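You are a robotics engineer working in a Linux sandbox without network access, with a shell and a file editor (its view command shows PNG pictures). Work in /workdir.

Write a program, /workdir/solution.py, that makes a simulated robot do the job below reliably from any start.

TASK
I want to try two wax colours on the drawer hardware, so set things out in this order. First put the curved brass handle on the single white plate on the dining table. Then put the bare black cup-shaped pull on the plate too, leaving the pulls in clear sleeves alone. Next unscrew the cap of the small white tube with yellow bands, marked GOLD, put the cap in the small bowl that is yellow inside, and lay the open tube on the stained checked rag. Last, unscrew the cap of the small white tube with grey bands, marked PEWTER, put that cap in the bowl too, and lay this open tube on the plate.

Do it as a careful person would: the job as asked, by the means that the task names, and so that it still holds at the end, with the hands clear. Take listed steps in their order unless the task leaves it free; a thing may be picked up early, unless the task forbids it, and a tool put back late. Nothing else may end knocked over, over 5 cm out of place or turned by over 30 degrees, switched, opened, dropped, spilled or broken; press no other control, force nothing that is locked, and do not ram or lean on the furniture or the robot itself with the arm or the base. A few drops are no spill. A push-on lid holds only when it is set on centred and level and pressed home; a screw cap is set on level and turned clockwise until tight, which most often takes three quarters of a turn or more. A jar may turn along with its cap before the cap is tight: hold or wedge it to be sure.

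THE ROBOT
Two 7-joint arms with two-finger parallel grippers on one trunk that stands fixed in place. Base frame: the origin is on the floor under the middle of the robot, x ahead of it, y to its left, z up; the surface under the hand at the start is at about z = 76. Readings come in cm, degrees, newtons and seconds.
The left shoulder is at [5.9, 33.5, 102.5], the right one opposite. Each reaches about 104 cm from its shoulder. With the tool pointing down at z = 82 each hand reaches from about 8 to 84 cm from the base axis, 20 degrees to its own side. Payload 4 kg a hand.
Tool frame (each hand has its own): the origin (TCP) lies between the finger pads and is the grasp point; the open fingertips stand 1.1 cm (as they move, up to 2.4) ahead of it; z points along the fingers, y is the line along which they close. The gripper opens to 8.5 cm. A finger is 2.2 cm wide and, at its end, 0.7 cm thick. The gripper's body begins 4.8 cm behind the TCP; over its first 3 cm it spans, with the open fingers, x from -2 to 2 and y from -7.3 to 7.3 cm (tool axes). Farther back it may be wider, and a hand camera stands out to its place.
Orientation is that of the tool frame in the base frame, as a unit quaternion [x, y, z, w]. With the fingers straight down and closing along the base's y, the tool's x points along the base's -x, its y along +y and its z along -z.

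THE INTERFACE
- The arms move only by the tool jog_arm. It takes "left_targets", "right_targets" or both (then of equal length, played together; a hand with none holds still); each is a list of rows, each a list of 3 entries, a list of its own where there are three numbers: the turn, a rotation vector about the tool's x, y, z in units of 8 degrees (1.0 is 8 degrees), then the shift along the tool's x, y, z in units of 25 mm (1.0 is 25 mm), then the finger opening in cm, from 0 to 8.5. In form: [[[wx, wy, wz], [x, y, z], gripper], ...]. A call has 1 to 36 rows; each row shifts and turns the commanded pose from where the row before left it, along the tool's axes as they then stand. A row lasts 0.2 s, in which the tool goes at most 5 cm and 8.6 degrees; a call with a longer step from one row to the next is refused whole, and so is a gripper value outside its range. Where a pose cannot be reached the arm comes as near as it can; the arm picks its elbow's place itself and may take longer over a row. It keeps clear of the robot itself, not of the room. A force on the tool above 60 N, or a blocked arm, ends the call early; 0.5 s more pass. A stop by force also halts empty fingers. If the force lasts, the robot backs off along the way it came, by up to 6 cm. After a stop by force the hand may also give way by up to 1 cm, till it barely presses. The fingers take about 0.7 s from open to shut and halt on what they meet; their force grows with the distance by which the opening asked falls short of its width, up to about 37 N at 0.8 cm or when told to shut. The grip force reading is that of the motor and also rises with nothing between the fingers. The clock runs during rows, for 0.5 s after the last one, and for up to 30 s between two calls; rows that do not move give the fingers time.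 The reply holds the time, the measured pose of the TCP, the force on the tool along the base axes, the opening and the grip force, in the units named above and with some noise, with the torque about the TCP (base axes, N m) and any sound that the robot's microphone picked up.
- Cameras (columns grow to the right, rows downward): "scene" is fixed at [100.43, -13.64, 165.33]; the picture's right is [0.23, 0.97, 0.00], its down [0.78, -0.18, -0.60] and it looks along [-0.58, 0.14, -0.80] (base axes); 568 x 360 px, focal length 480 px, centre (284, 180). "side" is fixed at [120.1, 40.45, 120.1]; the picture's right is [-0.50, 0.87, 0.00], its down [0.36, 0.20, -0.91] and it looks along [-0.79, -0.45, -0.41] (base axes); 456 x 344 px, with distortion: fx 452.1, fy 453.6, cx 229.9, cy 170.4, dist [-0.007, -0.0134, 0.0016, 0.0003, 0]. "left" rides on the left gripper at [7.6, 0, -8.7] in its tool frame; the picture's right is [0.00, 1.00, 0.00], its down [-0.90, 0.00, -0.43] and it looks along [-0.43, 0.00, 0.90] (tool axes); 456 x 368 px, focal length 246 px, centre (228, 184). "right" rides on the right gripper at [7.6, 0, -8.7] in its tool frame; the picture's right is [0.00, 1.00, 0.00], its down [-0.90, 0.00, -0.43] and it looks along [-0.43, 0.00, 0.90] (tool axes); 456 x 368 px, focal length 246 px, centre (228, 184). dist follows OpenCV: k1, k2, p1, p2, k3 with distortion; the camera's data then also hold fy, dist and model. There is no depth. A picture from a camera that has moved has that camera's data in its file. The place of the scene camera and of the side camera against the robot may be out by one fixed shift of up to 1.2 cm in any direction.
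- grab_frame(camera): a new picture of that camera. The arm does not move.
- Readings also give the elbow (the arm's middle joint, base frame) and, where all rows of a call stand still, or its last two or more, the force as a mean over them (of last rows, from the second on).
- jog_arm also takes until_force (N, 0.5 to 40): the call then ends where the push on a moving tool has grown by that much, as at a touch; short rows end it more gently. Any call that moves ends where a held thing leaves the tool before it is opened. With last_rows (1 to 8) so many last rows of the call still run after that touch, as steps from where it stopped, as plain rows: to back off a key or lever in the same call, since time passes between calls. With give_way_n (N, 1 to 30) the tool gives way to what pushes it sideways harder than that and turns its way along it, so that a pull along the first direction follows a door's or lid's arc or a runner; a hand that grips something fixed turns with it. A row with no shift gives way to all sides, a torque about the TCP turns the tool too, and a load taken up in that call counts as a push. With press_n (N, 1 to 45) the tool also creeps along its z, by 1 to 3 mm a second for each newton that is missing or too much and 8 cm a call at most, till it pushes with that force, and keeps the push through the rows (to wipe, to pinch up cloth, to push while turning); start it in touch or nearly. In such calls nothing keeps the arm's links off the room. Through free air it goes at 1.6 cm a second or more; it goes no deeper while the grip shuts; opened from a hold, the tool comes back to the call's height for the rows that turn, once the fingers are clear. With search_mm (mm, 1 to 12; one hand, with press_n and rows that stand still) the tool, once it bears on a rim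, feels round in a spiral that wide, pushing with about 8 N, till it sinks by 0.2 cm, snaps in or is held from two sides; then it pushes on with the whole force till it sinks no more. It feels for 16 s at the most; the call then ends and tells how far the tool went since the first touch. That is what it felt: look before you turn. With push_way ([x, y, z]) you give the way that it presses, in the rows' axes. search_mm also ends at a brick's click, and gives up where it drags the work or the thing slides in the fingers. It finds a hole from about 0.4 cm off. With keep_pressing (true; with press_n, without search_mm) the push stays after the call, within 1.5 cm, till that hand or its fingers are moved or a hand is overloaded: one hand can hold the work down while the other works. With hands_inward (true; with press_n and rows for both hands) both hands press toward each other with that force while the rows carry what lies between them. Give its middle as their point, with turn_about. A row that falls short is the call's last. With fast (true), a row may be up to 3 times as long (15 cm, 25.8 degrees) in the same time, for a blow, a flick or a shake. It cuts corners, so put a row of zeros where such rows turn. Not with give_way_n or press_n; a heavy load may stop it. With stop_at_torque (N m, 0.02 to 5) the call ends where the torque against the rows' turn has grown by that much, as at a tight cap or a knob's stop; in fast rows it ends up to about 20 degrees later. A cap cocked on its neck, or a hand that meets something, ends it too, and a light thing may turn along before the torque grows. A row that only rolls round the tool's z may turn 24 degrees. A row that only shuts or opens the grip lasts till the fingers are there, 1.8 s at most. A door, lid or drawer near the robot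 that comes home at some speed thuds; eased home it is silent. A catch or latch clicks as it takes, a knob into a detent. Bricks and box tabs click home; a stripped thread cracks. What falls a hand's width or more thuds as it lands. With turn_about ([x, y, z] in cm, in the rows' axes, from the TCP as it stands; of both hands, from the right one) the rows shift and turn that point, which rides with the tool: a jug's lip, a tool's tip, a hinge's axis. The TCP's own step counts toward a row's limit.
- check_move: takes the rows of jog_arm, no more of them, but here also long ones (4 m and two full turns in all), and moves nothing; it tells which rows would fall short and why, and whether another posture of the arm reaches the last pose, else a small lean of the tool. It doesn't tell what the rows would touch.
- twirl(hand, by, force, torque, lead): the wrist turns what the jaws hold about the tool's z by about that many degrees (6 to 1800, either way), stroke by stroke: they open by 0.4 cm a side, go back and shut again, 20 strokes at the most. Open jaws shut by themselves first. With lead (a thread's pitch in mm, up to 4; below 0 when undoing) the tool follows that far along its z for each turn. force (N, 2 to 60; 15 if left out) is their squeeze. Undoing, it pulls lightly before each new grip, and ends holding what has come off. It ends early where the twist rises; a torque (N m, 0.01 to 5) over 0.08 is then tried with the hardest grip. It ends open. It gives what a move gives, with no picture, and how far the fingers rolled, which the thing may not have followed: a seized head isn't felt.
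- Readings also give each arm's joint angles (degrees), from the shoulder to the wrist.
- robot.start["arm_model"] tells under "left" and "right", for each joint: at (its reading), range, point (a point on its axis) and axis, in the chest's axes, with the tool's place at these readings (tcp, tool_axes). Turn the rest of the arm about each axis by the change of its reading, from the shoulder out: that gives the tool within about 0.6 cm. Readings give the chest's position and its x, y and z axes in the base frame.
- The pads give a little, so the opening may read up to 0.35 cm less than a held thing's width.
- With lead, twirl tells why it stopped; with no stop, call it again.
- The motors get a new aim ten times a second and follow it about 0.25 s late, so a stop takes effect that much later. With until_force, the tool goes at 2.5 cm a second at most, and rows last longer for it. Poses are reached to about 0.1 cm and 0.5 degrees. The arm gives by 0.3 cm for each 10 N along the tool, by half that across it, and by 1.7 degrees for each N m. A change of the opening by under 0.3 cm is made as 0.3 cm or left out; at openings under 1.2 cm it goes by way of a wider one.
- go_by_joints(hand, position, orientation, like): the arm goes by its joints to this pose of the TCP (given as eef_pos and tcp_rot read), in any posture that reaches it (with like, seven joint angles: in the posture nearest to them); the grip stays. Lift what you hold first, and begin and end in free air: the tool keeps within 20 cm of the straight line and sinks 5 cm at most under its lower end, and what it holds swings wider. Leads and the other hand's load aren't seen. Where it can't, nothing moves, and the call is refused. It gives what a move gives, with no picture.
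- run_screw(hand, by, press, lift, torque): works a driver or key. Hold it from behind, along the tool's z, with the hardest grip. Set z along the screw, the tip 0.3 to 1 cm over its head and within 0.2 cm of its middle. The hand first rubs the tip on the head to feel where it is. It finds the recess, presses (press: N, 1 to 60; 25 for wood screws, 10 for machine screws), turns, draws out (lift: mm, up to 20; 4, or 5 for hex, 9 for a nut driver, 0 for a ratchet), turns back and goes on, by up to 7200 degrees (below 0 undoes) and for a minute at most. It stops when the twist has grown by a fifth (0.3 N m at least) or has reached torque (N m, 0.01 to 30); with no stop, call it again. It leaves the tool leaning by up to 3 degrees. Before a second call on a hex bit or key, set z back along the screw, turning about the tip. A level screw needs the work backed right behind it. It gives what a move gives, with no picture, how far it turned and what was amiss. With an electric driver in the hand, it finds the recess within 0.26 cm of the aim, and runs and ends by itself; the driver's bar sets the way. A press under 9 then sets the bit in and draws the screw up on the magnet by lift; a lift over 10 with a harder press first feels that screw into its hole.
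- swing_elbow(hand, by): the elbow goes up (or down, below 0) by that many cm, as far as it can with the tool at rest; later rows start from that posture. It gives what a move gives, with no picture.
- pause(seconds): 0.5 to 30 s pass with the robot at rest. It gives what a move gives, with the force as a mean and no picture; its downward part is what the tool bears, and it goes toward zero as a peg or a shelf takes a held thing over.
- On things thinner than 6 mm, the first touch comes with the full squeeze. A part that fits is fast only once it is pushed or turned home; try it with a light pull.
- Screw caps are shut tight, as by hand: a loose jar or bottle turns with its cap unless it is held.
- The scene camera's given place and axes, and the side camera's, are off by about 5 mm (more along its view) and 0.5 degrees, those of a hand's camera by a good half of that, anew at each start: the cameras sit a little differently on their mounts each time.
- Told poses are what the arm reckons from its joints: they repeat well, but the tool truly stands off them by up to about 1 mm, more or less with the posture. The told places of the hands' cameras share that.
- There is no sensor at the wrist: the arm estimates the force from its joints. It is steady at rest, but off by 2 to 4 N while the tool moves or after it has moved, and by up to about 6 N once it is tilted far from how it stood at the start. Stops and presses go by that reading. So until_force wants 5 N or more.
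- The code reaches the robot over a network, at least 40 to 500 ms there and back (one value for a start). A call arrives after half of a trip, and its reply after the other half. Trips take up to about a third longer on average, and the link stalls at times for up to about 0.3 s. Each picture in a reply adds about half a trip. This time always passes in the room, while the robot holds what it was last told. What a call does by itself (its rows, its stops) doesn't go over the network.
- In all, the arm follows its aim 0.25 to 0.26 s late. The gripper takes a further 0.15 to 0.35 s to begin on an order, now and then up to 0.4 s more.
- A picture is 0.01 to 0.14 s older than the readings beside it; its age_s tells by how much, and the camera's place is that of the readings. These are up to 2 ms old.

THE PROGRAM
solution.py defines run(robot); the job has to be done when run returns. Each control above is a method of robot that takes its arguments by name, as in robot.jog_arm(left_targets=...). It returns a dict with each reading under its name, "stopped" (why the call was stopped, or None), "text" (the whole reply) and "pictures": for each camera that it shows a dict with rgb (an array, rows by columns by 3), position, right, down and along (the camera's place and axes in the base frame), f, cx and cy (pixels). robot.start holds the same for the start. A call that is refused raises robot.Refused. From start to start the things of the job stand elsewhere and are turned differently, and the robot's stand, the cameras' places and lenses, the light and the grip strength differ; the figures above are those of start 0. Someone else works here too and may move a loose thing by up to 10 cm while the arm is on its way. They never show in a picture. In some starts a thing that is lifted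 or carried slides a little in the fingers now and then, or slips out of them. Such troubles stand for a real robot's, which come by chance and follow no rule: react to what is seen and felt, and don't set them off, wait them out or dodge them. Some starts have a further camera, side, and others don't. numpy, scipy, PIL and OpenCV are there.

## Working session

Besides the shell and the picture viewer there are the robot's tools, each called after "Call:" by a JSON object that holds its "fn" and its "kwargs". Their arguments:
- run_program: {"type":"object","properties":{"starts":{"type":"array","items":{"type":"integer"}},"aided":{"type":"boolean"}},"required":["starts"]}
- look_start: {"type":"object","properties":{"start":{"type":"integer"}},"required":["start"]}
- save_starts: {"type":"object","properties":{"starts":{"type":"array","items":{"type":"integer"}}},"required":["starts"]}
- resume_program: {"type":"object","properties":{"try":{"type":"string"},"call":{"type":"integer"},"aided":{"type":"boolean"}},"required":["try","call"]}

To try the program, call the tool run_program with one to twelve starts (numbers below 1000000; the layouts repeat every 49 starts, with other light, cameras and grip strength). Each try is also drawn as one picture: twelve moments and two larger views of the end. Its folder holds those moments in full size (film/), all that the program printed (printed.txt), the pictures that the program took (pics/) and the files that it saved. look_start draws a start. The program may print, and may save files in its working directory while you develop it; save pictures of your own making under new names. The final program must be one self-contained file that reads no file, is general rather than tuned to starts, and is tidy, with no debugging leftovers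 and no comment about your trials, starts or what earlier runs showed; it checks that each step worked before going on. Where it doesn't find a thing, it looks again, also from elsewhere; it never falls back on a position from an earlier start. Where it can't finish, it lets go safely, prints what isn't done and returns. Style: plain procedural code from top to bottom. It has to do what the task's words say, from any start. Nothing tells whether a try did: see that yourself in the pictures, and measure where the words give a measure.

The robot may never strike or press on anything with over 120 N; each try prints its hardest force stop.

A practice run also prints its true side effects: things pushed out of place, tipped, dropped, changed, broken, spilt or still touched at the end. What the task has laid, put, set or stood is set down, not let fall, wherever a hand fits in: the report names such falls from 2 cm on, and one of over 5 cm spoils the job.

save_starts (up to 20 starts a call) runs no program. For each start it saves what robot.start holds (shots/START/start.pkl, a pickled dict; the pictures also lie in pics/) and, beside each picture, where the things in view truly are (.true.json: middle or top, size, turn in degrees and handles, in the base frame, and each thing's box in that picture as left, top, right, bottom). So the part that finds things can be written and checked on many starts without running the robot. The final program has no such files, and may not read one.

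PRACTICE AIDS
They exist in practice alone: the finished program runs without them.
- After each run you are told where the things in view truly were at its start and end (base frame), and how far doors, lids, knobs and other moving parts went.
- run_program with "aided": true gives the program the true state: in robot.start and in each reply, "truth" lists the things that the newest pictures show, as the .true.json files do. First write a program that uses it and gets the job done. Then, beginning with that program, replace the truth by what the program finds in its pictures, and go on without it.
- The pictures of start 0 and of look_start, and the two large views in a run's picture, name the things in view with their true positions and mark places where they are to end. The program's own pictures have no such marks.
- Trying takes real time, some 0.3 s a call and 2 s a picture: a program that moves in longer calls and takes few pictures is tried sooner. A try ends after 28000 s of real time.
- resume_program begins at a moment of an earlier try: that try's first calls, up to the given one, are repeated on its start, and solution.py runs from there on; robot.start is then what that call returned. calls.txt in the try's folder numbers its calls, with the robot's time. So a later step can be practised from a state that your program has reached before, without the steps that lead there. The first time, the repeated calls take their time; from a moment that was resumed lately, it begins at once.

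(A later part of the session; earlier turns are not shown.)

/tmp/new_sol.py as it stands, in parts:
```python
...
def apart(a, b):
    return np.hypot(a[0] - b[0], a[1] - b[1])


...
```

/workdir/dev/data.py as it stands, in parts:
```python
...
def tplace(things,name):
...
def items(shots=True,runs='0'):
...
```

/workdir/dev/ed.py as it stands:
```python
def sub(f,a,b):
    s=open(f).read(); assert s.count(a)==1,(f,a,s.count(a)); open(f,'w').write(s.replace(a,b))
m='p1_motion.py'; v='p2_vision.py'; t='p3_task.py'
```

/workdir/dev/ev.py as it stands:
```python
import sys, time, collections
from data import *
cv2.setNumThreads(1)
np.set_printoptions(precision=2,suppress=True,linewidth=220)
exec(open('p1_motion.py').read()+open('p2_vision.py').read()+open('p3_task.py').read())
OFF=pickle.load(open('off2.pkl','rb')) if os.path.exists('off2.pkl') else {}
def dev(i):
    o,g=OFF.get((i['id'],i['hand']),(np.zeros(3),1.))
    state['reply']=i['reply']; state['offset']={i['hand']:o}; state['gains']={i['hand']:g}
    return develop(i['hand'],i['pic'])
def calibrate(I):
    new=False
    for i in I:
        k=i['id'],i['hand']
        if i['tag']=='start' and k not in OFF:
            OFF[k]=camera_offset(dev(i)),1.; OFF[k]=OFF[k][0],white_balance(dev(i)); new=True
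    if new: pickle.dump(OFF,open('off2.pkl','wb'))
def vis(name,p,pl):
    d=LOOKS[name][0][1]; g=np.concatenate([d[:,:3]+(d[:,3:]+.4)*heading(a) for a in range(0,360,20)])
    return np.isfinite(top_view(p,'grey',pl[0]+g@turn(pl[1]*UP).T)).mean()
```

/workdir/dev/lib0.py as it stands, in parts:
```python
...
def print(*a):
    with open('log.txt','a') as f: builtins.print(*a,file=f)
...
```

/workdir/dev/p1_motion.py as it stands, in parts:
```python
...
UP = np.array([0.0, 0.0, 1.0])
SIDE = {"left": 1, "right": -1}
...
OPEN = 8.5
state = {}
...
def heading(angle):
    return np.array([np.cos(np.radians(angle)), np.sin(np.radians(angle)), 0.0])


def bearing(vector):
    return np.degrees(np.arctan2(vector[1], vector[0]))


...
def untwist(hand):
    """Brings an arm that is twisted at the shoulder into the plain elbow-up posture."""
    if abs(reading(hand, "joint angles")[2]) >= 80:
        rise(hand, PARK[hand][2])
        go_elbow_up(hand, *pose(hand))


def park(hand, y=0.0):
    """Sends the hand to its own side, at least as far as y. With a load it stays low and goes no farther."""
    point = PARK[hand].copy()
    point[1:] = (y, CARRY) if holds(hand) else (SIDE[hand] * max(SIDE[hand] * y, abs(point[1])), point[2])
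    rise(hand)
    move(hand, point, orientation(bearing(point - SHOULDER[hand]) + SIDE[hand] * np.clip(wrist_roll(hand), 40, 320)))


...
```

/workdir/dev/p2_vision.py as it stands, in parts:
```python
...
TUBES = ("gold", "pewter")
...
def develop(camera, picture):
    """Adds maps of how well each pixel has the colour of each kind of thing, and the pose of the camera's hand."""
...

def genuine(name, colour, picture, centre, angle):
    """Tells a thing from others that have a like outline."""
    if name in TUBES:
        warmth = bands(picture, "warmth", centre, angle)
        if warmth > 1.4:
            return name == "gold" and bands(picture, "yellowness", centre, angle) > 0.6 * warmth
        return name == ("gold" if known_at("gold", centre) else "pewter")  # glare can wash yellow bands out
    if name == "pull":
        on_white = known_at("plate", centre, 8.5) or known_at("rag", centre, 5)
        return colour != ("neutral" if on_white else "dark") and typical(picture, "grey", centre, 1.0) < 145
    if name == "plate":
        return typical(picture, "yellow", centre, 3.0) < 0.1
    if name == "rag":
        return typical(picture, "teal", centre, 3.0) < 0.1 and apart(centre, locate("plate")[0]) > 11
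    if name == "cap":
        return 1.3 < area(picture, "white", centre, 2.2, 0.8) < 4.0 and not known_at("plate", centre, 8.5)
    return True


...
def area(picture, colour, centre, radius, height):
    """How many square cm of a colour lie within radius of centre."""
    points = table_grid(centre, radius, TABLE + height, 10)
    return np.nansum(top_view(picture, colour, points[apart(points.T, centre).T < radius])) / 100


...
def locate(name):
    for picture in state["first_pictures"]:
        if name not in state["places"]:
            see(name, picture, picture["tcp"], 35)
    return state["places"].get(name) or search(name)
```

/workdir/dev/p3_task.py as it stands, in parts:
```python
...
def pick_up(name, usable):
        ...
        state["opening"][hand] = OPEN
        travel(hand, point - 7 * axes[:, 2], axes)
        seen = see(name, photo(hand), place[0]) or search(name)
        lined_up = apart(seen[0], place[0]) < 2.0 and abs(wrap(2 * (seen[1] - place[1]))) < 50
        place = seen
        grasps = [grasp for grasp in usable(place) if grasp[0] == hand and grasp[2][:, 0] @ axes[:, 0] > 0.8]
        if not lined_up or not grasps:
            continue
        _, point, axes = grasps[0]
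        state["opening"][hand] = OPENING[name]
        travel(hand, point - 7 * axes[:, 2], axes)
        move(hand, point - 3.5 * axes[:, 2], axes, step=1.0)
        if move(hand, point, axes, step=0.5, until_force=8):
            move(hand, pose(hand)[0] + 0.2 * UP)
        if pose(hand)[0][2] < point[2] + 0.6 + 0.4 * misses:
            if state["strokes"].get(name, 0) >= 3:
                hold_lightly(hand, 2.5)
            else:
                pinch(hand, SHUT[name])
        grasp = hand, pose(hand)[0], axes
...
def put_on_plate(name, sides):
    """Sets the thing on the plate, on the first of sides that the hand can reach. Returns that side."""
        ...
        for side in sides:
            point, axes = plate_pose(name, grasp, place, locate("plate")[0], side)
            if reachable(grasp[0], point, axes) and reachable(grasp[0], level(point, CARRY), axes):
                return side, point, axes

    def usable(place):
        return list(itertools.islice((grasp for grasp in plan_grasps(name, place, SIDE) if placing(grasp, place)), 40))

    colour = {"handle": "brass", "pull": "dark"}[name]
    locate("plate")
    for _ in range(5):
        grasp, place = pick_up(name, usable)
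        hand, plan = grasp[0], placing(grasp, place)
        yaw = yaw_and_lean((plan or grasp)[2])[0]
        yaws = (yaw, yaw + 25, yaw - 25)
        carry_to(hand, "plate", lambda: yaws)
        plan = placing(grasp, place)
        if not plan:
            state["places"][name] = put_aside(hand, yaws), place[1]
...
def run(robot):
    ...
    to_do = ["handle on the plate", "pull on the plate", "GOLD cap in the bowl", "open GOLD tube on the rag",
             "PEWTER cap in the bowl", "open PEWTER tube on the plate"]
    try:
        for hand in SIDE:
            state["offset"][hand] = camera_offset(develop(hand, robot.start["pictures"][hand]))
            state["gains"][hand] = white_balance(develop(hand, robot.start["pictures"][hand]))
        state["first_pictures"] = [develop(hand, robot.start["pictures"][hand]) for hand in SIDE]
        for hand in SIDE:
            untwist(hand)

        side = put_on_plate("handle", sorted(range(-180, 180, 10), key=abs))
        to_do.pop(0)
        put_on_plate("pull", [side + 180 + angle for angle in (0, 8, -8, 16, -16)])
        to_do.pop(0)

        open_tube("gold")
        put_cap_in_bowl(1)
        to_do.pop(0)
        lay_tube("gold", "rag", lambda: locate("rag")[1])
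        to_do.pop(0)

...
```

```bash
cd /workdir/runs/030_start181; sed -n 20,45p calls.txt | cut -c1-200; cat log.txt | head -30
```

```text
20 36.3 s jog_arm
21 37.0 s jog_arm
22 38.9 s jog_arm
23 39.0 s grab_frame
24 43.4 s jog_arm
25 45.9 s jog_arm
26 46.1 s grab_frame
27 47.8 s jog_arm
28 49.8 s jog_arm
29 51.8 s jog_arm
30 53.4 s jog_arm
31 54.2 s jog_arm
32 55.8 s jog_arm
33 55.8 s grab_frame
34 56.4 s grab_frame
35 59.0 s jog_arm
36 59.1 s grab_frame
37 65.3 s jog_arm
38 65.4 s grab_frame
39 69.9 s jog_arm
40 70.0 s grab_frame
41 74.4 s jog_arm
42 77.5 s jog_arm
43 77.6 s grab_frame
44 81.5 s jog_arm
45 81.5 s grab_frame
CAMERA_OFFSET [-0.35 -0.33  0.33]
WHITE_BALANCE [1.   1.04 1.05]
CAMERA_OFFSET [0.12 0.18 0.  ]
WHITE_BALANCE [1.   1.03 1.04]
PIC 5 start left
PIC 6 start right
SIGHTINGS light
SEE plate None true ([31.8, 2.2, 77.0], -15.0, 0)
SIGHTINGS light
SEE plate None true ([31.8, 2.2, 77.0], -15.0, 0)
PIC 7 search-plate scene
SIGHTINGS light 0.77/1.00@32.1,4.2,0 0.05/1.00@12.1,-17.3,0
    2.5 l 7 [ 41.92  36.   101.99] 44 [ 0. -0.] g 8.5 8.52 0.0 F [2.1, 0.4, -0.3] q [  7.  70. 133.] e 144 
    4.4 r 7 [ 33.66  -6.02 101.95] 0 [ 0. -0.] g 8.5 8.52 0.0 F [1.1, 0.0, -0.4] q [ 23.  75. 112.] e 141 
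PIC 8 search-plate right
SIGHTINGS light 0.82/1.00@31.7,2.0,0
SEE plate (array([31.7,  2. ]), 0) true ([31.8, 2.2, 77.0], -15.0, 0)
SEARCH plate (array([31.7,  2. , 76. ]), np.int64(0))
SIGHTINGS brass
SEE handle None true ([73.5, -10.5, 76.5], 97.0, 0)
SIGHTINGS brass 0.55/0.56@72.2,-11.0,188 0.22/0.93@40.2,-41.5,36 0.16/0.85@40.5,-47.3,322
SEE handle None true ([73.5, -10.5, 76.5], 97.0, 0)
PIC 9 search-handle scene
SIGHTINGS brass 0.69/1.00@72.5,-9.3,186 0.16/1.00@28.6,-39.5,160 0.15/1.00@32.7,-46.0,264
   10.6 r 23 [ 67.62  -6.56 101.78] -180 [3. 2.] g 8.5 8.52 0.0 F [1.4, -0.7, 0.8] q [  9.  96. -26.] e 127 
PIC 10 search-handle right
SIGHTINGS brass 0.68/1.00@72.1,-10.7,188
SEE handle (array([ 72.1, -10.7]), 188) true ([73.5, -10.5, 76.5], 97.0, 0)
SEARCH handle (array([ 72.1, -10.7,  76. ]), np.int64(188))
   15.1 r 11 [ 72.21 -10.68  85.43] 98 [0. 0.] g 8.5 8.52 0.0 F [0.0, -1.4, -0.1] q [   1.   84. -101.] e 120 
```

```bash
cd /workdir/runs/030_start181; sed -n 30,75p log.txt | cut -c1-220
```

```text
   15.1 r 11 [ 72.21 -10.68  85.43] 98 [0. 0.] g 8.5 8.52 0.0 F [0.0, -1.4, -0.1] q [   1.   84. -101.] e 120 
PIC 11 pickup-handle right
SIGHTINGS brass 0.68/1.00@72.1,-10.8,188 -0.02/0.74@75.5,-4.7,116
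SEE handle (array([ 72.1, -10.8]), 188) true ([73.5, -10.5, 76.5], 97.0, 0)
   18.0 r 4 [ 72.08 -10.84  82.05] 98 [0. 0.] g 3.0 3.0 0.0 F [0.7, -0.9, 0.0] q [   1.   79. -101.] e 119 
   20.1 r 8 [ 72.09 -10.84  78.43] 98 [ 0. -0.] g 3.0 3.0 0.1 F [0.9, -0.8, 1.1] q [   1.   75. -101.] e 118 
   21.9 r 3 [ 72.09 -10.85  78.43] 98 [-0.  0.] g 0.0 0.96 27.6 F [1.2, -1.1, 0.4] q [   1.   76. -100.] e 117 
   23.5 r 5 [ 72.05 -10.81  84.98] 98 [-0. -0.] g 0.0 0.96 27.8 F [-0.9, -1.4, -0.4] q [   1.   84. -100.] e 119 
   27.8 r 18 [30.13 -1.3  88.79] -115 [ 0. -0.] g 0.0 0.96 27.8 F [0.2, -0.9, 0.8] q [ 25.  52. -13.] e 139 
PIC 12 carryto-plate right
SIGHTINGS light 0.65/0.64@31.7,2.2,0
SEE plate (array([31.7,  2.2]), 0) true ([31.8, 2.2, 77.0], -15.0, 0)
   29.2 r 4 [37.83  2.28 84.49] -90 [-0. -0.] g 0.0 0.96 27.6 F [0.9, -1.1, -0.7] q [35. 55. 13.] e 133 
   30.4 r 3 [37.88  2.29 83.12] -90 [ 0. -0.] g 0.0 0.96 28.5 F [1.1, -1.0, -0.8] q [36. 53. 11.] e 133 
   33.1 r 11 [37.91  2.25 80.07] -90 [-0.  0.] g 0.0 0.96 27.6 F [0.9, -1.9, 1.7] q [39. 50.  9.] e 131 
   34.9 r 3 [37.89  2.26 80.1 ] -90 [-0.  0.] g 2.16 2.13 0.1 F [-1.0, -0.9, 0.7] q [39. 50.  9.] e 131 
   36.3 r 4 [37.92  2.24 83.04] -90 [-0.  0.] g 2.16 2.13 0.1 F [1.9, -0.7, 1.4] q [37. 53. 11.] e 133 
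   37.0 r 1 [37.91  2.24 84.5 ] -90 [-0.  0.] g 2.16 2.13 0.1 F [2.0, -1.0, 0.2] q [36. 55. 12.] e 133 
SET_DOWN right True
   38.9 r 4 [30.32 -0.67 92.93] -115 [-0.  0.] g 8.5 8.52 0.0 F [1.2, -1.1, 0.0] q [22. 58. -9.] e 140 
PIC 13 putonplate-handle right
SIGHTINGS light 0.77/0.96@32.2,2.2,0
SEE plate (array([32.2,  2.2]), 0) true ([32.2, 2.1, 77.0], -14.0, 0)
AREA brass 11.4
SIGHTINGS black 0.71/1.00@59.0,13.2,148 0.57/0.68@38.8,1.8,180 0.34/1.00@75.8,9.7,300
SEE pull (array([58.95, 13.17]), 148) true ([59.0, 13.1, 77.1], 57.0, 0)
   43.4 r 11 [ 41.88 -35.98 102.17] 167 [-0. -0.] g 8.5 8.52 0.1 F [-0.2, -1.1, 2.0] q [  4.  70. -12.] e 144 
   45.9 l 10 [59.   13.14 85.49] 58 [-0. -0.] g 8.5 8.52 0.1 F [1.1, 1.1, 0.1] q [21. 62. 87.] e 131 
PIC 14 pickup-pull left
SIGHTINGS black 0.81/1.00@59.0,13.1,148 0.25/0.91@51.1,16.4,314 0.00/0.62@70.0,11.9,54
SEE pull (array([59.05, 13.07]), 148) true ([59.0, 13.1, 77.1], 57.0, 0)
   47.8 l 4 [58.96 13.11 81.88] 58 [-0. -0.] g 5.6 5.64 0.1 F [0.6, -0.5, -0.2] q [22. 57. 86.] e 130 
   49.8 l 7 [59.05 13.1  78.52] 58 [-0. -0.] g 5.6 5.64 0.2 F [1.3, 0.2, -0.2] q [23. 53. 85.] e 128 
   51.8 l 3 [59.06 13.08 78.57] 58 [-0.  0.] g 0.0 1.11 27.7 F [1.9, 0.0, 0.3] q [24. 54. 84.] e 128 
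   53.4 l 5 [59.06 13.03 84.89] 58 [-0.  0.] g 0.0 0.0 22.9 F [1.6, 1.2, 0.2] q [22. 61. 86.] e 131 STOP stopped in row 5 (left hand): the held thing left the tool; the commanded pose is now the 
   54.2 l 1 [59.05 13.02 85.01] 58 [-0.  0.] g 0.0 0.0 22.8 F [1.3, 1.0, 0.0] q [22. 62. 86.] e 131 
   55.8 l 1 [59.06 13.07 85.44] 58 [ 0. -0.] g 8.5 6.93 0.1 F [1.4, 1.0, 0.4] q [21. 62. 86.] e 131 
PIC 15 pickup-pull left
SIGHTINGS black 0.09/0.82@52.2,16.1,332
SIGHTINGS black 0.08/0.76@52.9,16.4,340
SIGHTINGS dark 0.00/0.82@53.0,15.9,344 -0.00/0.57@46.6,12.2,34
SIGHTINGS dark 0.59/0.30@45.6,22.4,84 -0.00/0.82@52.8,15.7,342 -0.00/0.64@47.2,11.9,28
SEE pull None true ([52.9, 16.2, 78.0], 68.0, 90)
PIC 16 search-pull scene
SIGHTINGS black 0.59/1.00@44.8,-22.9,298 0.51/1.00@46.5,-11.5,120 0.46/0.78@96.5,26.9,106
   59.0 l 6 [ 59.48  18.92 102.05] 30 [ 0. -0.] g 8.5 8.52 0.1 F [-0.2, 0.1, 0.1] q [ 22.  85. 121.] e 135 
```

```bash
cd /workdir/dev; cat > t_resume.py <<'EOF'


def run(robot):
    state.update(robot=robot, reply=robot.start, places={}, offset={}, gains={},
                 opening={hand: OPEN for hand in SIDE}, strokes={name: 0 for name in TUBES})
    state['offset']={'left':np.array([-.35,-.33,.33]),'right':np.array([.12,.18,0])}
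    state['gains']={'left':np.array([1,1.04,1.05]),'right':np.array([1,1.03,1.04])}
    state['first_pictures']=[]
    state['n']=10
    state['places']={'plate':(np.array([32.2,2.2,76]),0),'pull':(np.array([59.05,13.07,76]),148)}
    put_on_plate("pull", [180 + angle for angle in (0, 8, -8, 16, -16)])
    for hand in SIDE: park(hand)
EOF
cat p1_motion.py p2_vision.py p3_task.py dev_log.py t_resume.py > ../solution.py
```

```text
(no output)
```

Call:
{"fn": "resume_program", "kwargs": {"try": "030_start181", "call": 32, "aided": true}}

```text
start 181: the program ran to its end; ended at 98 s after 26 calls; force stops 0; side effects: rag was pushed out of place; picture: runs/032_start181/film.png
truly, at the start (base frame, cm): curved brass handle middle [73.5, -10.5, 76.5], turned 97.0 degrees; tea plate middle [31.8, 2.2, 77.0], turned -15.0 degrees; cup pull middle [59.0, 13.1, 77.1], turned 57.0 degrees; gold wax tube middle [46.6, -13.6, 76.7], turned 110.0 degrees; small bowl middle [37.5, -42.2, 78.3], turned -150.0 degrees; checked rag middle [42.9, 23.0, 76.3], its own corners [[37.8, 31.7, 76.8], [35.5, 21.0, 76.3], [52.8, 15.3, 76.1], [53.7, 19.9, 76.6]], 100% lying open; pewter wax tube middle [45.3, -24.0, 76.7], turned 120.0 degrees; tube cap middle [48.5, -22.1, 77.2], turned 120.0 degrees; tube cap middle [50.1, -12.3, 77.2], turned 110.0 degrees; pull sleeve middle [61.9, -24.3, 77.0], its own corners [[65.4, -16.6, 76.8], [56.2, -17.8, 76.4], [59.2, -32.1, 77.0], [67.3, -30.7, 77.0]], 92% lying open; wrapped cup pull middle [62.2, -25.4, 77.2], turned 100.0 degrees; pull sleeve middle [62.7, -6.8, 77.0], its own corners [[55.8, -11.7, 76.9], [64.4, -15.3, 76.4], [69.0, -1.4, 77.0], [61.2, 1.4, 77.0]], 93% lying open; empty sleeve middle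 [56.0, -42.8, 76.1], its own corners [[52.7, -51.2, 76.2], [61.9, -49.5, 76.3], [59.2, -34.8, 76.1], [50.2, -36.4, 76.3]], 100% lying open; wrapped cup pull middle [63.0, -5.7, 77.2], turned -110.0 degrees; machine screw middle [75.2, 9.5, 76.4], turned 37.0 degrees; machine screw middle [75.8, 9.2, 76.4], turned -142.0 degrees
truly, at the end (base frame, cm): curved brass handle middle [35.8, 2.2, 77.8], turned -88.0 degrees; tea plate middle [32.2, 2.1, 77.0], turned -14.0 degrees; cup pull middle [32.7, 2.0, 78.5], turned -87.0 degrees; gold wax tube middle [46.6, -13.6, 76.7], turned 110.0 degrees; small bowl middle [37.5, -42.2, 78.3], turned -150.0 degrees; checked rag middle [30.7, 2.3, 77.6], its own corners [[25.5, 4.5, 77.8], [35.5, 3.7, 76.5], [30.7, 2.2, 79.2], [31.3, 1.0, 79.4]], 50% lying open; pewter wax tube middle [45.3, -24.0, 76.7], turned 120.0 degrees; tube cap middle [48.5, -22.1, 77.2], turned 120.0 degrees; empty sleeve middle [56.0, -42.8, 76.1], its own corners [[52.7, -51.2, 76.2], [61.9, -49.5, 76.3], [59.2, -34.8, 76.1], [50.2, -36.4, 76.3]], 100% lying open; wrapped cup pull middle [62.2, -25.4, 77.2], turned 100.0 degrees; pull sleeve middle [61.9, -24.3, 77.0], its own corners [[65.4, -16.6, 76.8], [56.2, -17.8, 76.4], [59.2, -32.1, 77.0], [67.3, -30.7, 77.0]], 92% lying open; tube cap middle [50.1, -12.3, 77.2], turned 110.0 degrees; pull sleeve middle [73.2, -40.0, 77.0], its own corners [[65.3, -37.2, 76.8], [67.3, -46.4, 76.4], [81.3, -42.1, 77.0], [79.2, -34.2, 77.1]], 92% lying open; wrapped cup pull middle [74.3, -39.7, 77.2], turned -165.0 degrees; pull sleeve middle [62.7, -6.8, 77.0], its own corners [[55.8, -11.7, 76.9], [64.4, -15.3, 76.4], [69.0, -1.4, 77.0], [61.2, 1.4, 77.0]], 93% lying open; wrapped cup pull middle [63.0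, -5.7, 77.2], turned -110.0 degrees
```

View /workdir/runs/032_start181/film.png

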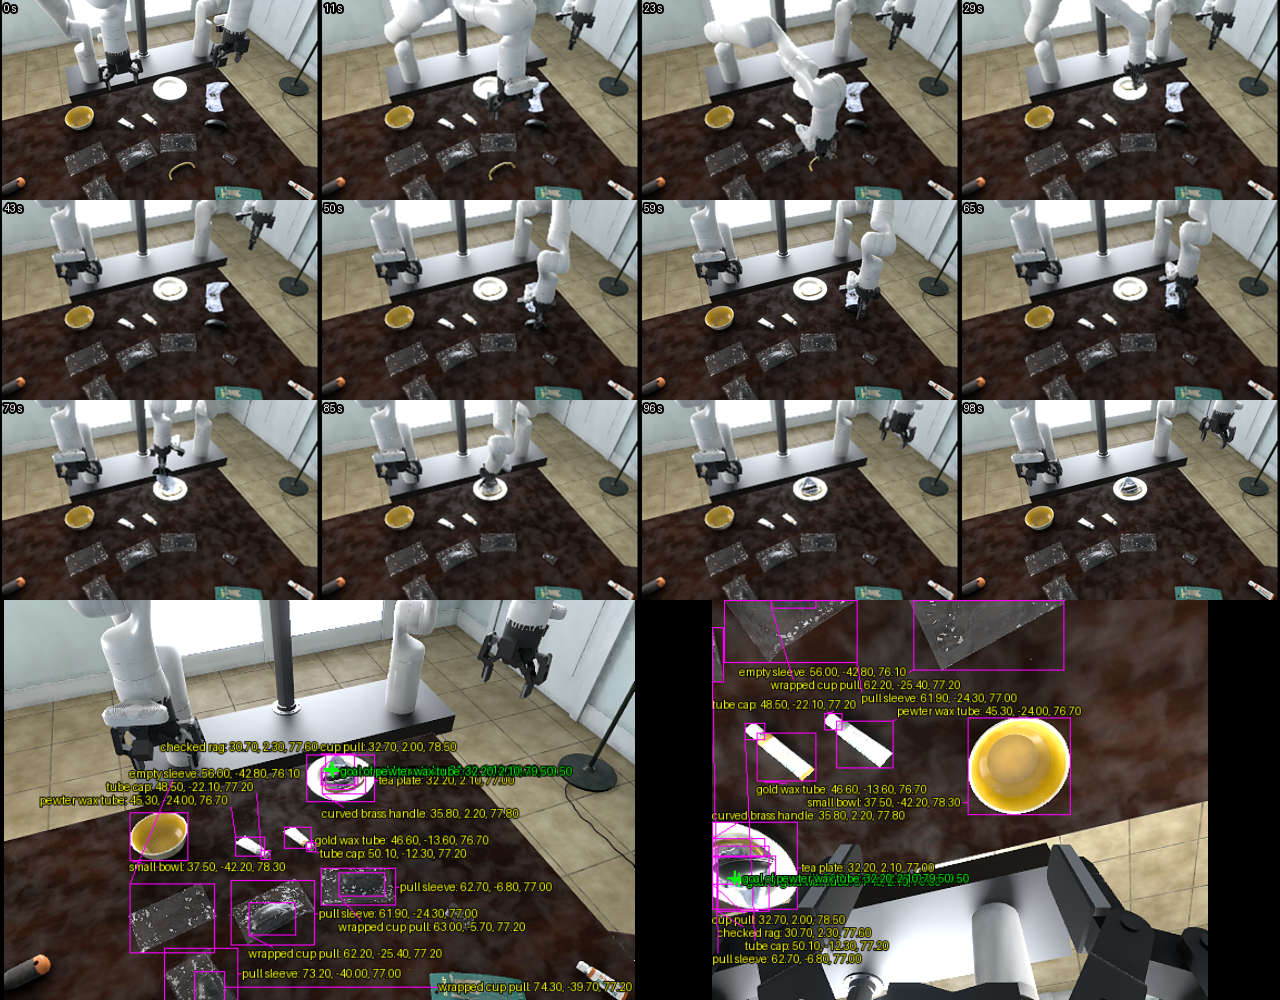

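```bash
cd /workdir/runs/032_start181; cut -c1-200 log.txt; ls
```

```text
   56.8 l 1 [59.05 13.08 85.43] 58 [ 0. -0.] g 8.5 8.52 0.2 F [1.6, 1.0, 0.4] q [21. 62. 86.] e 131 
PIC 11 pickup-pull left
SIGHTINGS neutral 0.21/0.86@52.4,16.3,336 0.02/0.86@48.4,15.8,60 0.00/0.61@70.1,11.8,54
SIGHTINGS neutral 0.22/0.81@52.9,16.4,340
SIGHTINGS dull 0.69/0.83@53.0,16.6,346 0.00/0.61@70.1,11.8,54
SIGHTINGS dull 0.82/0.82@52.9,16.3,340
SIGHTINGS black 0.57/0.82@52.5,17.1,166 0.00/0.61@70.1,11.8,54
SIGHTINGS black 0.69/0.82@53.0,16.3,342
SIGHTINGS dark 0.24/0.43@48.4,22.8,74 0.00/0.57@46.6,12.2,34 0.00/0.84@53.1,16.3,342
SIGHTINGS dark 0.18/0.50@48.8,21.8,66 0.00/0.64@47.2,11.9,28 -0.00/0.82@53.0,16.2,340
SEE pull None true ([52.9, 16.2, 78.0], 68.0, 90)
PIC 12 search-pull scene
SIGHTINGS neutral 0.60/1.00@44.8,-23.0,300 0.51/1.00@46.5,-11.5,120 0.47/0.78@96.5,26.9,106
   61.3 l 6 [ 59.47  18.88 102.12] 30 [-0.  0.] g 8.5 8.52 0.1 F [1.1, -0.1, -0.7] q [ 22.  86. 121.] e 135 
PIC 13 search-pull left
SIGHTINGS neutral 0.32/1.00@52.7,16.9,350 0.31/1.00@75.1,9.2,302 0.21/1.00@64.9,-1.6,250
SIGHTINGS neutral 0.36/1.00@53.0,16.5,340 0.27/1.00@64.8,-1.2,72 0.36/0.63@40.3,28.4,24
SIGHTINGS dull 0.32/1.00@52.5,15.8,324 0.23/0.99@75.1,9.2,300 0.19/1.00@64.9,-1.6,250
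SIGHTINGS dull 0.72/1.00@53.1,16.2,338 0.24/1.00@65.0,-1.5,60 0.06/1.00@73.9,9.4,114
SEE pull (array([53.1, 16.2]), 338) true ([52.9, 16.2, 78.0], 68.0, 90)
SEARCH pull (array([53.1, 16.2, 76. ]), np.int64(338))
   64.8 l 6 [53.11 16.11 85.47] 68 [-0.  0.] g 8.5 8.52 0.1 F [1.4, -1.9, 1.3] q [19. 54. 77.] e 135 
PIC 14 pickup-pull left
SIGHTINGS neutral 0.29/1.00@52.8,16.9,348 0.00/1.00@45.5,17.2,62
SIGHTINGS neutral 0.37/1.00@53.0,16.5,342 0.00/1.00@45.2,16.6,62
SIGHTINGS dull 0.29/1.00@53.0,17.1,352
SIGHTINGS dull 0.74/1.00@53.1,16.4,342
SEE pull (array([53.1, 16.4]), 342) true ([52.9, 16.2, 78.0], 68.0, 90)
   66.9 l 1 [53.08 16.45 85.53] 72 [ 0. -0.] g 5.6 5.64 0.0 F [1.7, 0.3, 0.4] q [18. 53. 74.] e 135 
   68.2 l 4 [53.15 16.33 81.84] 72 [-0.  0.] g 5.6 5.64 0.0 F [2.7, -0.1, 1.6] q [20. 49. 72.] e 133 
   70.2 l 7 [53.08 16.38 78.57] 72 [ 0. -0.] g 5.6 5.64 0.1 F [-0.5, 0.3, 1.9] q [21. 44. 71.] e 132 
   72.4 l 3 [53.13 16.35 78.85] 72 [ 0. -0.] g 0.0 1.11 27.5 F [-1.0, 0.3, 6.1] q [21. 44. 71.] e 132 
   74.0 l 5 [53.02 16.49 84.68] 72 [ 0. -0.] g 0.0 1.11 27.5 F [1.0, 0.0, -0.1] q [19. 52. 73.] e 135 
   78.7 l 21 [30.47 -1.31 89.14] -115 [-0. -0.] g 0.0 1.08 28.3 F [1.6, -0.7, -0.6] q [ -12.   50. -108.] e 140 
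PIC 15 carryto-plate left
SIGHTINGS light 0.39/0.62@32.2,2.2,0
SEE plate (array([32.2,  2.2]), 0) true ([32.2, 2.1, 77.0], -14.0, 0)
   80.9 l 7 [28.49  2.24 84.51] -90 [-25.   0.] g 0.0 1.05 27.2 F [2.8, 1.2, -1.6] q [ -28.   67. -109.] e 135 
   82.7 l 6 [28.51  2.28 81.98] -90 [-25.   0.] g 0.0 1.05 27.8 F [1.7, 1.4, -0.9] q [ -29.   64. -108.] e 134 
   85.2 l 10 [28.42  2.25 79.99] -90 [-25.   0.] g 0.0 1.05 28.2 F [1.8, 1.1, 1.1] q [ -31.   62. -106.] e 133 STOP stopped in row 9 (left hand): the force on the tool changed by as much as was asked;
   86.0 l 1 [28.41  2.27 80.09] -90 [-25.   0.] g 0.0 1.05 27.8 F [1.4, 0.6, -0.6] q [ -31.   62. -106.] e 133 
   88.2 l 8 [29.87  2.29 80.43] -90 [-25.   0.] g 4.35 4.41 0.0 F [1.6, -0.3, -1.2] q [ -30.   64. -106.] e 133 
   89.3 l 3 [29.84  2.28 80.42] -90 [-25.   0.] g 4.35 4.41 0.0 F [1.7, -0.4, -1.1] q [ -30.   64. -106.] e 133 
   90.5 l 3 [31.09  2.25 83.22] -90 [-25.   0.] g 4.35 4.41 0.1 F [2.0, 0.6, -1.6] q [ -29.   68. -107.] e 134 
   91.2 l 1 [31.11  2.31 84.46] -90 [-25.   0.] g 4.35 4.41 0.0 F [1.8, 1.5, -0.8] q [ -28.   70. -108.] e 134 
SET_DOWN left True
   93.1 l 6 [30.88 -0.76 92.99] -115 [-0.  0.] g 8.5 8.52 0.1 F [1.9, 0.5, 0.1] q [ -10.   57. -109.] e 141 
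PIC 16 putonplate-pull left
SIGHTINGS light 0.75/0.90@32.2,2.4,0
SEE plate (array([32.2,  2.4]), 0) true ([32.2, 2.1, 77.0], -14.0, 0)
AREA dark 32.5
   96.5 l 12 [ 41.9   36.1  101.91] -67 [ 0. -0.] g 8.5 8.52 0.0 F [1.3, 0.0, 0.7] q [ -9.  70. -96.] e 144 
   98.2 r 1 [ 42.01 -36.02 101.97] 164 [-0. -0.] g 8.5 8.52 0.0 F [1.5, 0.3, 1.2] q [  4.  70. -16.] e 144 
calls.txt
film
film.png
log.txt
p11_pickup-pull_left.pkl
p12_search-pull_scene.pkl
p13_search-pull_left.pkl
p14_pickup-pull_left.pkl
p15_carryto-plate_left.pkl
p16_putonplate-pull_left.pkl
pics
printed.txt
solution.py
```

```bash
cd /workdir/dev; export OMP_NUM_THREADS=1 OPENBLAS_NUM_THREADS=1; cat data.py | head -60; sed -n 1,40p ev15.py
```

```text
from util import *
from scipy.spatial.transform import Rotation
import re
NAMES=dict(handle='curved brass handle',pull='cup pull',gold='gold wax tube',pewter='pewter wax tube',plate='tea plate',bowl='small bowl',rag='checked rag')
def hd(a): return np.array([np.cos(np.radians(a)),np.sin(np.radians(a)),0])
def tplace(things,name):
    ts=[t for t in things if t['name']==NAMES[name]]
    if not ts: return None
    t=ts[0]; c=np.array([*t['centre'][:2],76.])
    if name=='handle': return c+1.25*hd(t['yaw']+90),t['yaw']+90
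    if name=='pull': return c,t['yaw']+90
    if name in('gold','pewter'):
        ks=[np.array(k['centre']) for k in things if k['name']=='tube cap' and np.linalg.norm(np.array(k['centre'])-t['centre'])<4.3]
        return c,(np.degrees(np.arctan2(ks[0][1]-c[1],ks[0][0]-c[0])) if ks else t['yaw']-90)
    return c,0
def items(shots=True,runs='0'):
    out=[]
    if shots:
      for s in sorted(int(x) for x in os.listdir('/workdir/shots')):
        d=load(s); th={}
        for cam in d['pictures']:
            for t in truth(s,cam): th[(t['name'],tuple(t.get('centre',t.get('top',[]))))]=t
        for h in('left','right'):
            out.append(dict(id=f's{s}',tag='start',hand=h,pic=d['pictures'][h],reply=d,things=list(th.values())))
    for f in sorted(glob.glob(f'/workdir/runs/{runs}*/p*_*.pkl')):
        if int(f.split('/')[-2][:3])<15: continue
        d=pickle.load(open(f,'rb'))
        if d['cam'] not in('left','right'): continue
        out.append(dict(id=f.split('/')[-2],n=os.path.basename(f).split('_')[0],tag='_'.join(os.path.basename(f).split('_')[1:-1]),hand=d['cam'],pic=d['pic'],reply=d['reply'],things=d['reply'].get('truth',[])))
    return out
from ev import *
from multiprocessing import Pool
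N='pull'
I=items(); calibrate(I)
I=[i for i in I if i['tag'] in('putonplate-pull',) or (i['tag'] in('search-bowl','search-rag','search-gold','search-pewter') )]
def one(k):
    i=I[k]; p=dev(i)
    pl=tplace(i['things'],N); v=vis(N,p,pl) if pl else 0
    pp=tplace(i['things'],'plate'); state['places']={'plate':pp} if pp else {}
    hit=[];miss=[]
    for n,look in enumerate(LOOKS[N]):
        S=[s for s in sightings(look,p,p['tcp'],30) if s[1]>.85 and WORK_X[0]<s[2][0]<WORK_X[1] and genuine(N,look[0],p,*s[2:])]
        hit.append(max([s[0] for s in S if pl and apart(s[2],pl[0])<1],default=0))
        miss+=[(round(s[0],2),n,i['id'],i['n'],s[2][:2].round().tolist()) for s in S if not(pl and apart(s[2],pl[0])<2)]
    return v,hit,miss,i['tag']
print(len(I))
R=Pool(2).map(one,range(len(I)),4)
for tag in('put','search'):
    H=np.array([r[1] for r in R if r[0]>.97 and r[3].startswith(tag)]); print(tag,len(H)); print(np.percentile(H,[0,10,50,90],axis=0))
print(*sorted([m for r in R for m in r[2]],reverse=True)[:8],sep='\n')
```

```bash
cd /workdir/dev; export OMP_NUM_THREADS=1 OPENBLAS_NUM_THREADS=1; cat ev.py; cat > ev16.py <<'EOF'
from ev import *
I=items(shots=False); calibrate(I)
for N in('pull','handle','gold','pewter'):
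    R=[]
    for i in I:
        if i['tag']!='pickup-'+N: continue
        pl=tplace(i['things'],N)
        if not pl: continue
        try: p=dev(i)
        except KeyError: 
            state['offset']={};state['gains']={};state['reply']=i['reply'];p=develop(i['hand'],i['pic'])
        R.append((round(area(p,'pale',pl[0],3.0,0.4),1),i['id'],i['n']))
    print(N,len(R),sorted(R,reverse=True)[:10])
EOF
time python ev16.py
```

```text
import sys, time, collections
from data import *
cv2.setNumThreads(1)
np.set_printoptions(precision=2,suppress=True,linewidth=220)
exec(open('p1_motion.py').read()+open('p2_vision.py').read()+open('p3_task.py').read())
OFF=pickle.load(open('off2.pkl','rb')) if os.path.exists('off2.pkl') else {}
def dev(i):
    o,g=OFF.get((i['id'],i['hand']),(np.zeros(3),1.))
    state['reply']=i['reply']; state['offset']={i['hand']:o}; state['gains']={i['hand']:g}
    return develop(i['hand'],i['pic'])
def calibrate(I):
    new=False
    for i in I:
        k=i['id'],i['hand']
        if i['tag']=='start' and k not in OFF:
            OFF[k]=camera_offset(dev(i)),1.; OFF[k]=OFF[k][0],white_balance(dev(i)); new=True
    if new: pickle.dump(OFF,open('off2.pkl','wb'))
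def vis(name,p,pl):
    d=LOOKS[name][0][1]; g=np.concatenate([d[:,:3]+(d[:,3:]+.4)*heading(a) for a in range(0,360,20)])
    return np.isfinite(top_view(p,'grey',pl[0]+g@turn(pl[1]*UP).T)).mean()
pull 99 [(np.float64(15.8), '026_start209', 'p45'), (np.float64(15.1), '026_start209', 'p41'), (np.float64(15.1), '026_start209', 'p33'), (np.float64(14.8), '026_start209', 'p53'), (np.float64(14.7), '026_start209', 'p61'), (np.float64(14.6), '026_start209', 'p57'), (np.float64(14.6), '026_start209', 'p37'), (np.float64(14.5), '026_start209', 'p29'), (np.float64(14.0), '026_start209', 'p65'), (np.float64(13.5), '026_start209', 'p49')]
handle 83 [(np.float64(22.4), '019_start37', 'p25'), (np.float64(21.5), '019_start37', 'p24'), (np.float64(21.4), '019_start37', 'p23'), (np.float64(20.8), '019_start37', 'p11'), (np.float64(20.7), '019_start37', 'p18'), (np.float64(20.7), '019_start37', 'p10'), (np.float64(19.8), '019_start37', 'p17'), (np.float64(19.7), '019_start37', 'p31'), (np.float64(19.6), '019_start37', 'p32'), (np.float64(19.5), '019_start37', 'p30')]
gold 55 [(np.float64(14.0), '023_start15', 'p18'), (np.float64(13.7), '023_start15', 'p17'), (np.float64(13.5), '031_start181', 'p19'), (np.float64(13.5), '030_start177', 'p33'), (np.float64(13.4), '029_start158', 'p15'), (np.float64(13.2), '027_start209', 'p19'), (np.float64(13.2), '023_start15', 'p26'), (np.float64(13.1), '029_start159', 'p21'), (np.float64(13.0), '028_start129', 'p17'), (np.float64(13.0), '023_start51', 'p20')]
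pewter 69 [(np.float64(14.9), '023_start15', 'p29'), (np.float64(14.8), '028_start129', 'p25'), (np.float64(14.7), '028_start129', 'p24'), (np.float64(14.6), '023_start15', 'p32'), (np.float64(14.5), '031_start181', 'p29'), (np.float64(14.5), '028_start129', 'p26'), (np.float64(14.4), '029_start159', 'p28'), (np.float64(14.4), '028_start105', 'p24'), (np.float64(14.4), '023_start51', 'p27'), (np.float64(14.3), '030_start177', 'p42')]
real	0m36.048s
user	0m33.349s
sys	0m2.048s
```

```bash
cd /workdir/dev; export OMP_NUM_THREADS=1 OPENBLAS_NUM_THREADS=1; sed -i "s/for N in('pull','handle','gold','pewter')/for N in('pull','handle')/; s/print(N,len(R),sorted(R,reverse=True)\[:10\])/print(N,len(R),[(float(a),b,c) for a,b,c in sorted(R,reverse=True) if b not in('026_start209','019_start37')][:14])/" ev16.py; python ev16.py
```

```text
pull 99 [(5.5, '030_start181', 'p44'), (5.4, '029_start159', 'p14'), (5.0, '029_start170', 'p15'), (4.5, '030_start170', 'p15'), (3.9, '032_start181', 'p14'), (3.4, '024_start98', 'p07'), (3.4, '019_start3', 'p08'), (3.2, '029_start168', 'p13'), (3.2, '023_start98', 'p10'), (2.9, '023_start15', 'p12'), (2.8, '026_start129', 'p20'), (2.8, '023_start22', 'p12'), (2.7, '028_start116', 'p14'), (2.6, '026_start129', 'p19')]
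handle 83 [(19.3, '019_start4', 'p35'), (19.1, '019_start4', 'p22'), (19.1, '019_start4', 'p21'), (19.0, '019_start4', 'p34'), (19.0, '019_start4', 'p15'), (18.0, '019_start4', 'p20'), (18.0, '019_start4', 'p13'), (17.9, '019_start4', 'p14'), (17.6, '019_start2', 'p16'), (17.5, '019_start4', 'p28'), (17.4, '019_start2', 'p15'), (17.1, '019_start4', 'p33'), (16.9, '019_start4', 'p27'), (1.7, '028_start75', 'p11')]
```

```bash
cd /workdir/dev; export OMP_NUM_THREADS=1 OPENBLAS_NUM_THREADS=1; cat > ev17.py <<'EOF'
from ev import *
I=[i for i in items(runs='zz') if i['hand']=='left']
for N in('pull','handle','gold','pewter'):
    R=[]
    for i in I:
        a,b=tplace(i['things'],N),tplace(i['things'],'rag')
        if a and b: R.append((round(float(apart(a[0],b[0])),1),i['id']))
    print(N,len(R),sorted(R)[:10])
EOF
python ev17.py
```

```text
pull 99 [(12.4, 's55'), (12.4, 's6'), (13.9, 's26'), (13.9, 's75'), (14.1, 's24'), (14.1, 's73'), (14.3, 's19'), (14.3, 's68'), (14.9, 's35'), (14.9, 's84')]
handle 99 [(13.0, 's25'), (13.0, 's74'), (17.6, 's12'), (17.7, 's61'), (18.2, 's18'), (18.3, 's57'), (18.3, 's67'), (18.3, 's8'), (18.7, 's58'), (18.7, 's9')]
gold 99 [(36.7, 's15'), (36.7, 's64'), (36.8, 's0'), (36.8, 's1'), (36.8, 's10'), (36.8, 's11'), (36.8, 's111'), (36.8, 's12'), (36.8, 's129'), (36.8, 's13')]
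pewter 99 [(47.0, 's15'), (47.0, 's64'), (47.1, 's0'), (47.1, 's1'), (47.1, 's10'), (47.1, 's11'), (47.1, 's111'), (47.1, 's12'), (47.1, 's129'), (47.1, 's13')]
```

```bash
cd /workdir/dev; for p in p1_motion p2_vision p3_task; do cp $p.py ${p}_v31.py; done; python - <<'EOF'
from ed import *
sub(v,'''def genuine(name''','''def by_the_rag(point):
    centre, angle = locate("rag")
    return min(apart(point, centre + along * heading(angle)) for along in (-5.5, 0, 5.5)) < 7.5


def genuine(name''')
sub(t,'''        _, point, axes = grasps[0]
''','''        _, point, axes = grasps[0]
        if by_the_rag(point) and misses < 4:
            point = point + 0.6 * UP  # keeps the cloth out of the pinch
''')
sub(t,'''    colour = {"handle": "brass", "pull": "dark"}[name]
    locate("plate")
''','''    colour = {"handle": "brass", "pull": "dark"}[name]
''')
sub(t,'''            untwist(hand)

''','''            untwist(hand)
        locate("plate")
        locate("rag")

''')
EOF
cat > ev17.py <<'EOF'
from ev import *
I=[i for i in items(runs='zz') if i['hand']=='left']
for N in('pull','handle'):
    R=[]
    for i in I:
        a,b=tplace(i['things'],N),tplace(i['things'],'rag')
        r=[t for t in i['things'] if t['name']=='checked rag'][0]
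        k=[k for k in r if 'corner' in k][0]; c=np.array(r[k]); d=c[2]+c[3]-c[0]-c[1]
        R.append((round(float(min(apart(a[0],b[0]+s*heading(bearing(d))) for s in(-5.5,0,5.5))),1),i['id']))
    print(N,len(R),sorted(R)[:10])
EOF
python ev17.py
sed -i "s/    put_on_plate(/    locate('rag')\n    put_on_plate(/" t_resume.py
cat p1_motion.py p2_vision.py p3_task.py dev_log.py t_resume.py > ../solution.py
```

```text
pull 99 [(9.6, 's55'), (9.6, 's6'), (10.9, 's35'), (10.9, 's84'), (11.1, 's19'), (11.1, 's68'), (11.8, 's26'), (11.8, 's75'), (12.2, 's24'), (12.2, 's73')]
handle 99 [(11.2, 's25'), (11.2, 's74'), (15.1, 's12'), (15.1, 's61'), (15.6, 's58'), (15.6, 's9'), (17.1, 's11'), (17.1, 's60'), (17.2, 's10'), (17.2, 's59')]
```

Call:
{"fn": "resume_program", "kwargs": {"try": "030_start181", "call": 32, "aided": true}}

```text
start 181: the program ran to its end; ended at 120 s after 33 calls; force stops 0; side effects: none; picture: runs/033_start181/film.png
truly, at the start (base frame, cm): curved brass handle middle [73.5, -10.5, 76.5], turned 97.0 degrees; tea plate middle [31.8, 2.2, 77.0], turned -15.0 degrees; cup pull middle [59.0, 13.1, 77.1], turned 57.0 degrees; gold wax tube middle [46.6, -13.6, 76.7], turned 110.0 degrees; small bowl middle [37.5, -42.2, 78.3], turned -150.0 degrees; checked rag middle [42.9, 23.0, 76.3], its own corners [[37.8, 31.7, 76.8], [35.5, 21.0, 76.3], [52.8, 15.3, 76.1], [53.7, 19.9, 76.6]], 100% lying open; pewter wax tube middle [45.3, -24.0, 76.7], turned 120.0 degrees; tube cap middle [48.5, -22.1, 77.2], turned 120.0 degrees; tube cap middle [50.1, -12.3, 77.2], turned 110.0 degrees; pull sleeve middle [61.9, -24.3, 77.0], its own corners [[65.4, -16.6, 76.8], [56.2, -17.8, 76.4], [59.2, -32.1, 77.0], [67.3, -30.7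, 77.0]], 92% lying open; wrapped cup pull middle [62.2, -25.4, 77.2], turned 100.0 degrees; pull sleeve middle [62.7, -6.8, 77.0], its own corners [[55.8, -11.7, 76.9], [64.4, -15.3, 76.4], [69.0, -1.4, 77.0], [61.2, 1.4, 77.0]], 93% lying open; empty sleeve middle [56.0, -42.8, 76.1], its own corners [[52.7, -51.2, 76.2], [61.9, -49.5, 76.3], [59.2, -34.8, 76.1], [50.2, -36.4, 76.3]], 100% lying open; wrapped cup pull middle [63.0, -5.7, 77.2], turned -110.0 degrees; machine screw middle [75.2, 9.5, 76.4], turned 37.0 degrees; machine screw middle [75.8, 9.2, 76.4], turned -142.0 degrees
truly, at the end (base frame, cm): curved brass handle middle [35.8, 2.2, 77.8], turned -89.0 degrees; tea plate middle [32.2, 2.2, 77.0], turned -15.0 degrees; cup pull middle [29.3, 2.6, 78.7], turned -92.0 degrees; gold wax tube middle [46.6, -13.6, 76.7], turned 110.0 degrees; small bowl middle [37.5, -42.2, 78.3], turned -150.0 degrees; checked rag middle [42.3, 23.2, 76.4], its own corners [[37.1, 31.8, 76.9], [34.9, 21.1, 76.3], [52.2, 15.6, 76.1], [53.0, 20.1, 77.0]], 100% lying open; pewter wax tube middle [45.3, -24.0, 76.7], turned 120.0 degrees; tube cap middle [48.5, -22.1, 77.2], turned 120.0 degrees; empty sleeve middle [56.0, -42.8, 76.1], its own corners [[52.7, -51.2, 76.2], [61.9, -49.5, 76.3], [59.2, -34.8, 76.1], [50.2, -36.4, 76.3]], 100% lying open; wrapped cup pull middle [62.2, -25.4, 77.2], turned 100.0 degrees; pull sleeve middle [61.9, -24.3, 77.0], its own corners [[65.4, -16.6, 76.8], [56.2, -17.8, 76.4], [59.2, -32.1, 77.0], [67.3, -30.7, 77.0]], 92% lying open; tube cap middle [50.1, -12.3, 77.2], turned 110.0 degrees; pull sleeve middle [73.2, -40.0, 77.0], its own corners [[65.3, -37.2, 76.8], [67.3, -46.4, 76.4], [81.3, -42.1, 77.0], [79.2, -34.2, 77.1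]], 92% lying open; wrapped cup pull middle [74.3, -39.7, 77.2], turned -165.0 degrees; pull sleeve middle [62.7, -6.8, 77.0], its own corners [[55.8, -11.7, 76.9], [64.4, -15.3, 76.4], [69.0, -1.4, 77.0], [61.2, 1.4, 77.0]], 93% lying open; wrapped cup pull middle [63.0, -5.7, 77.2], turned -110.0 degrees
```

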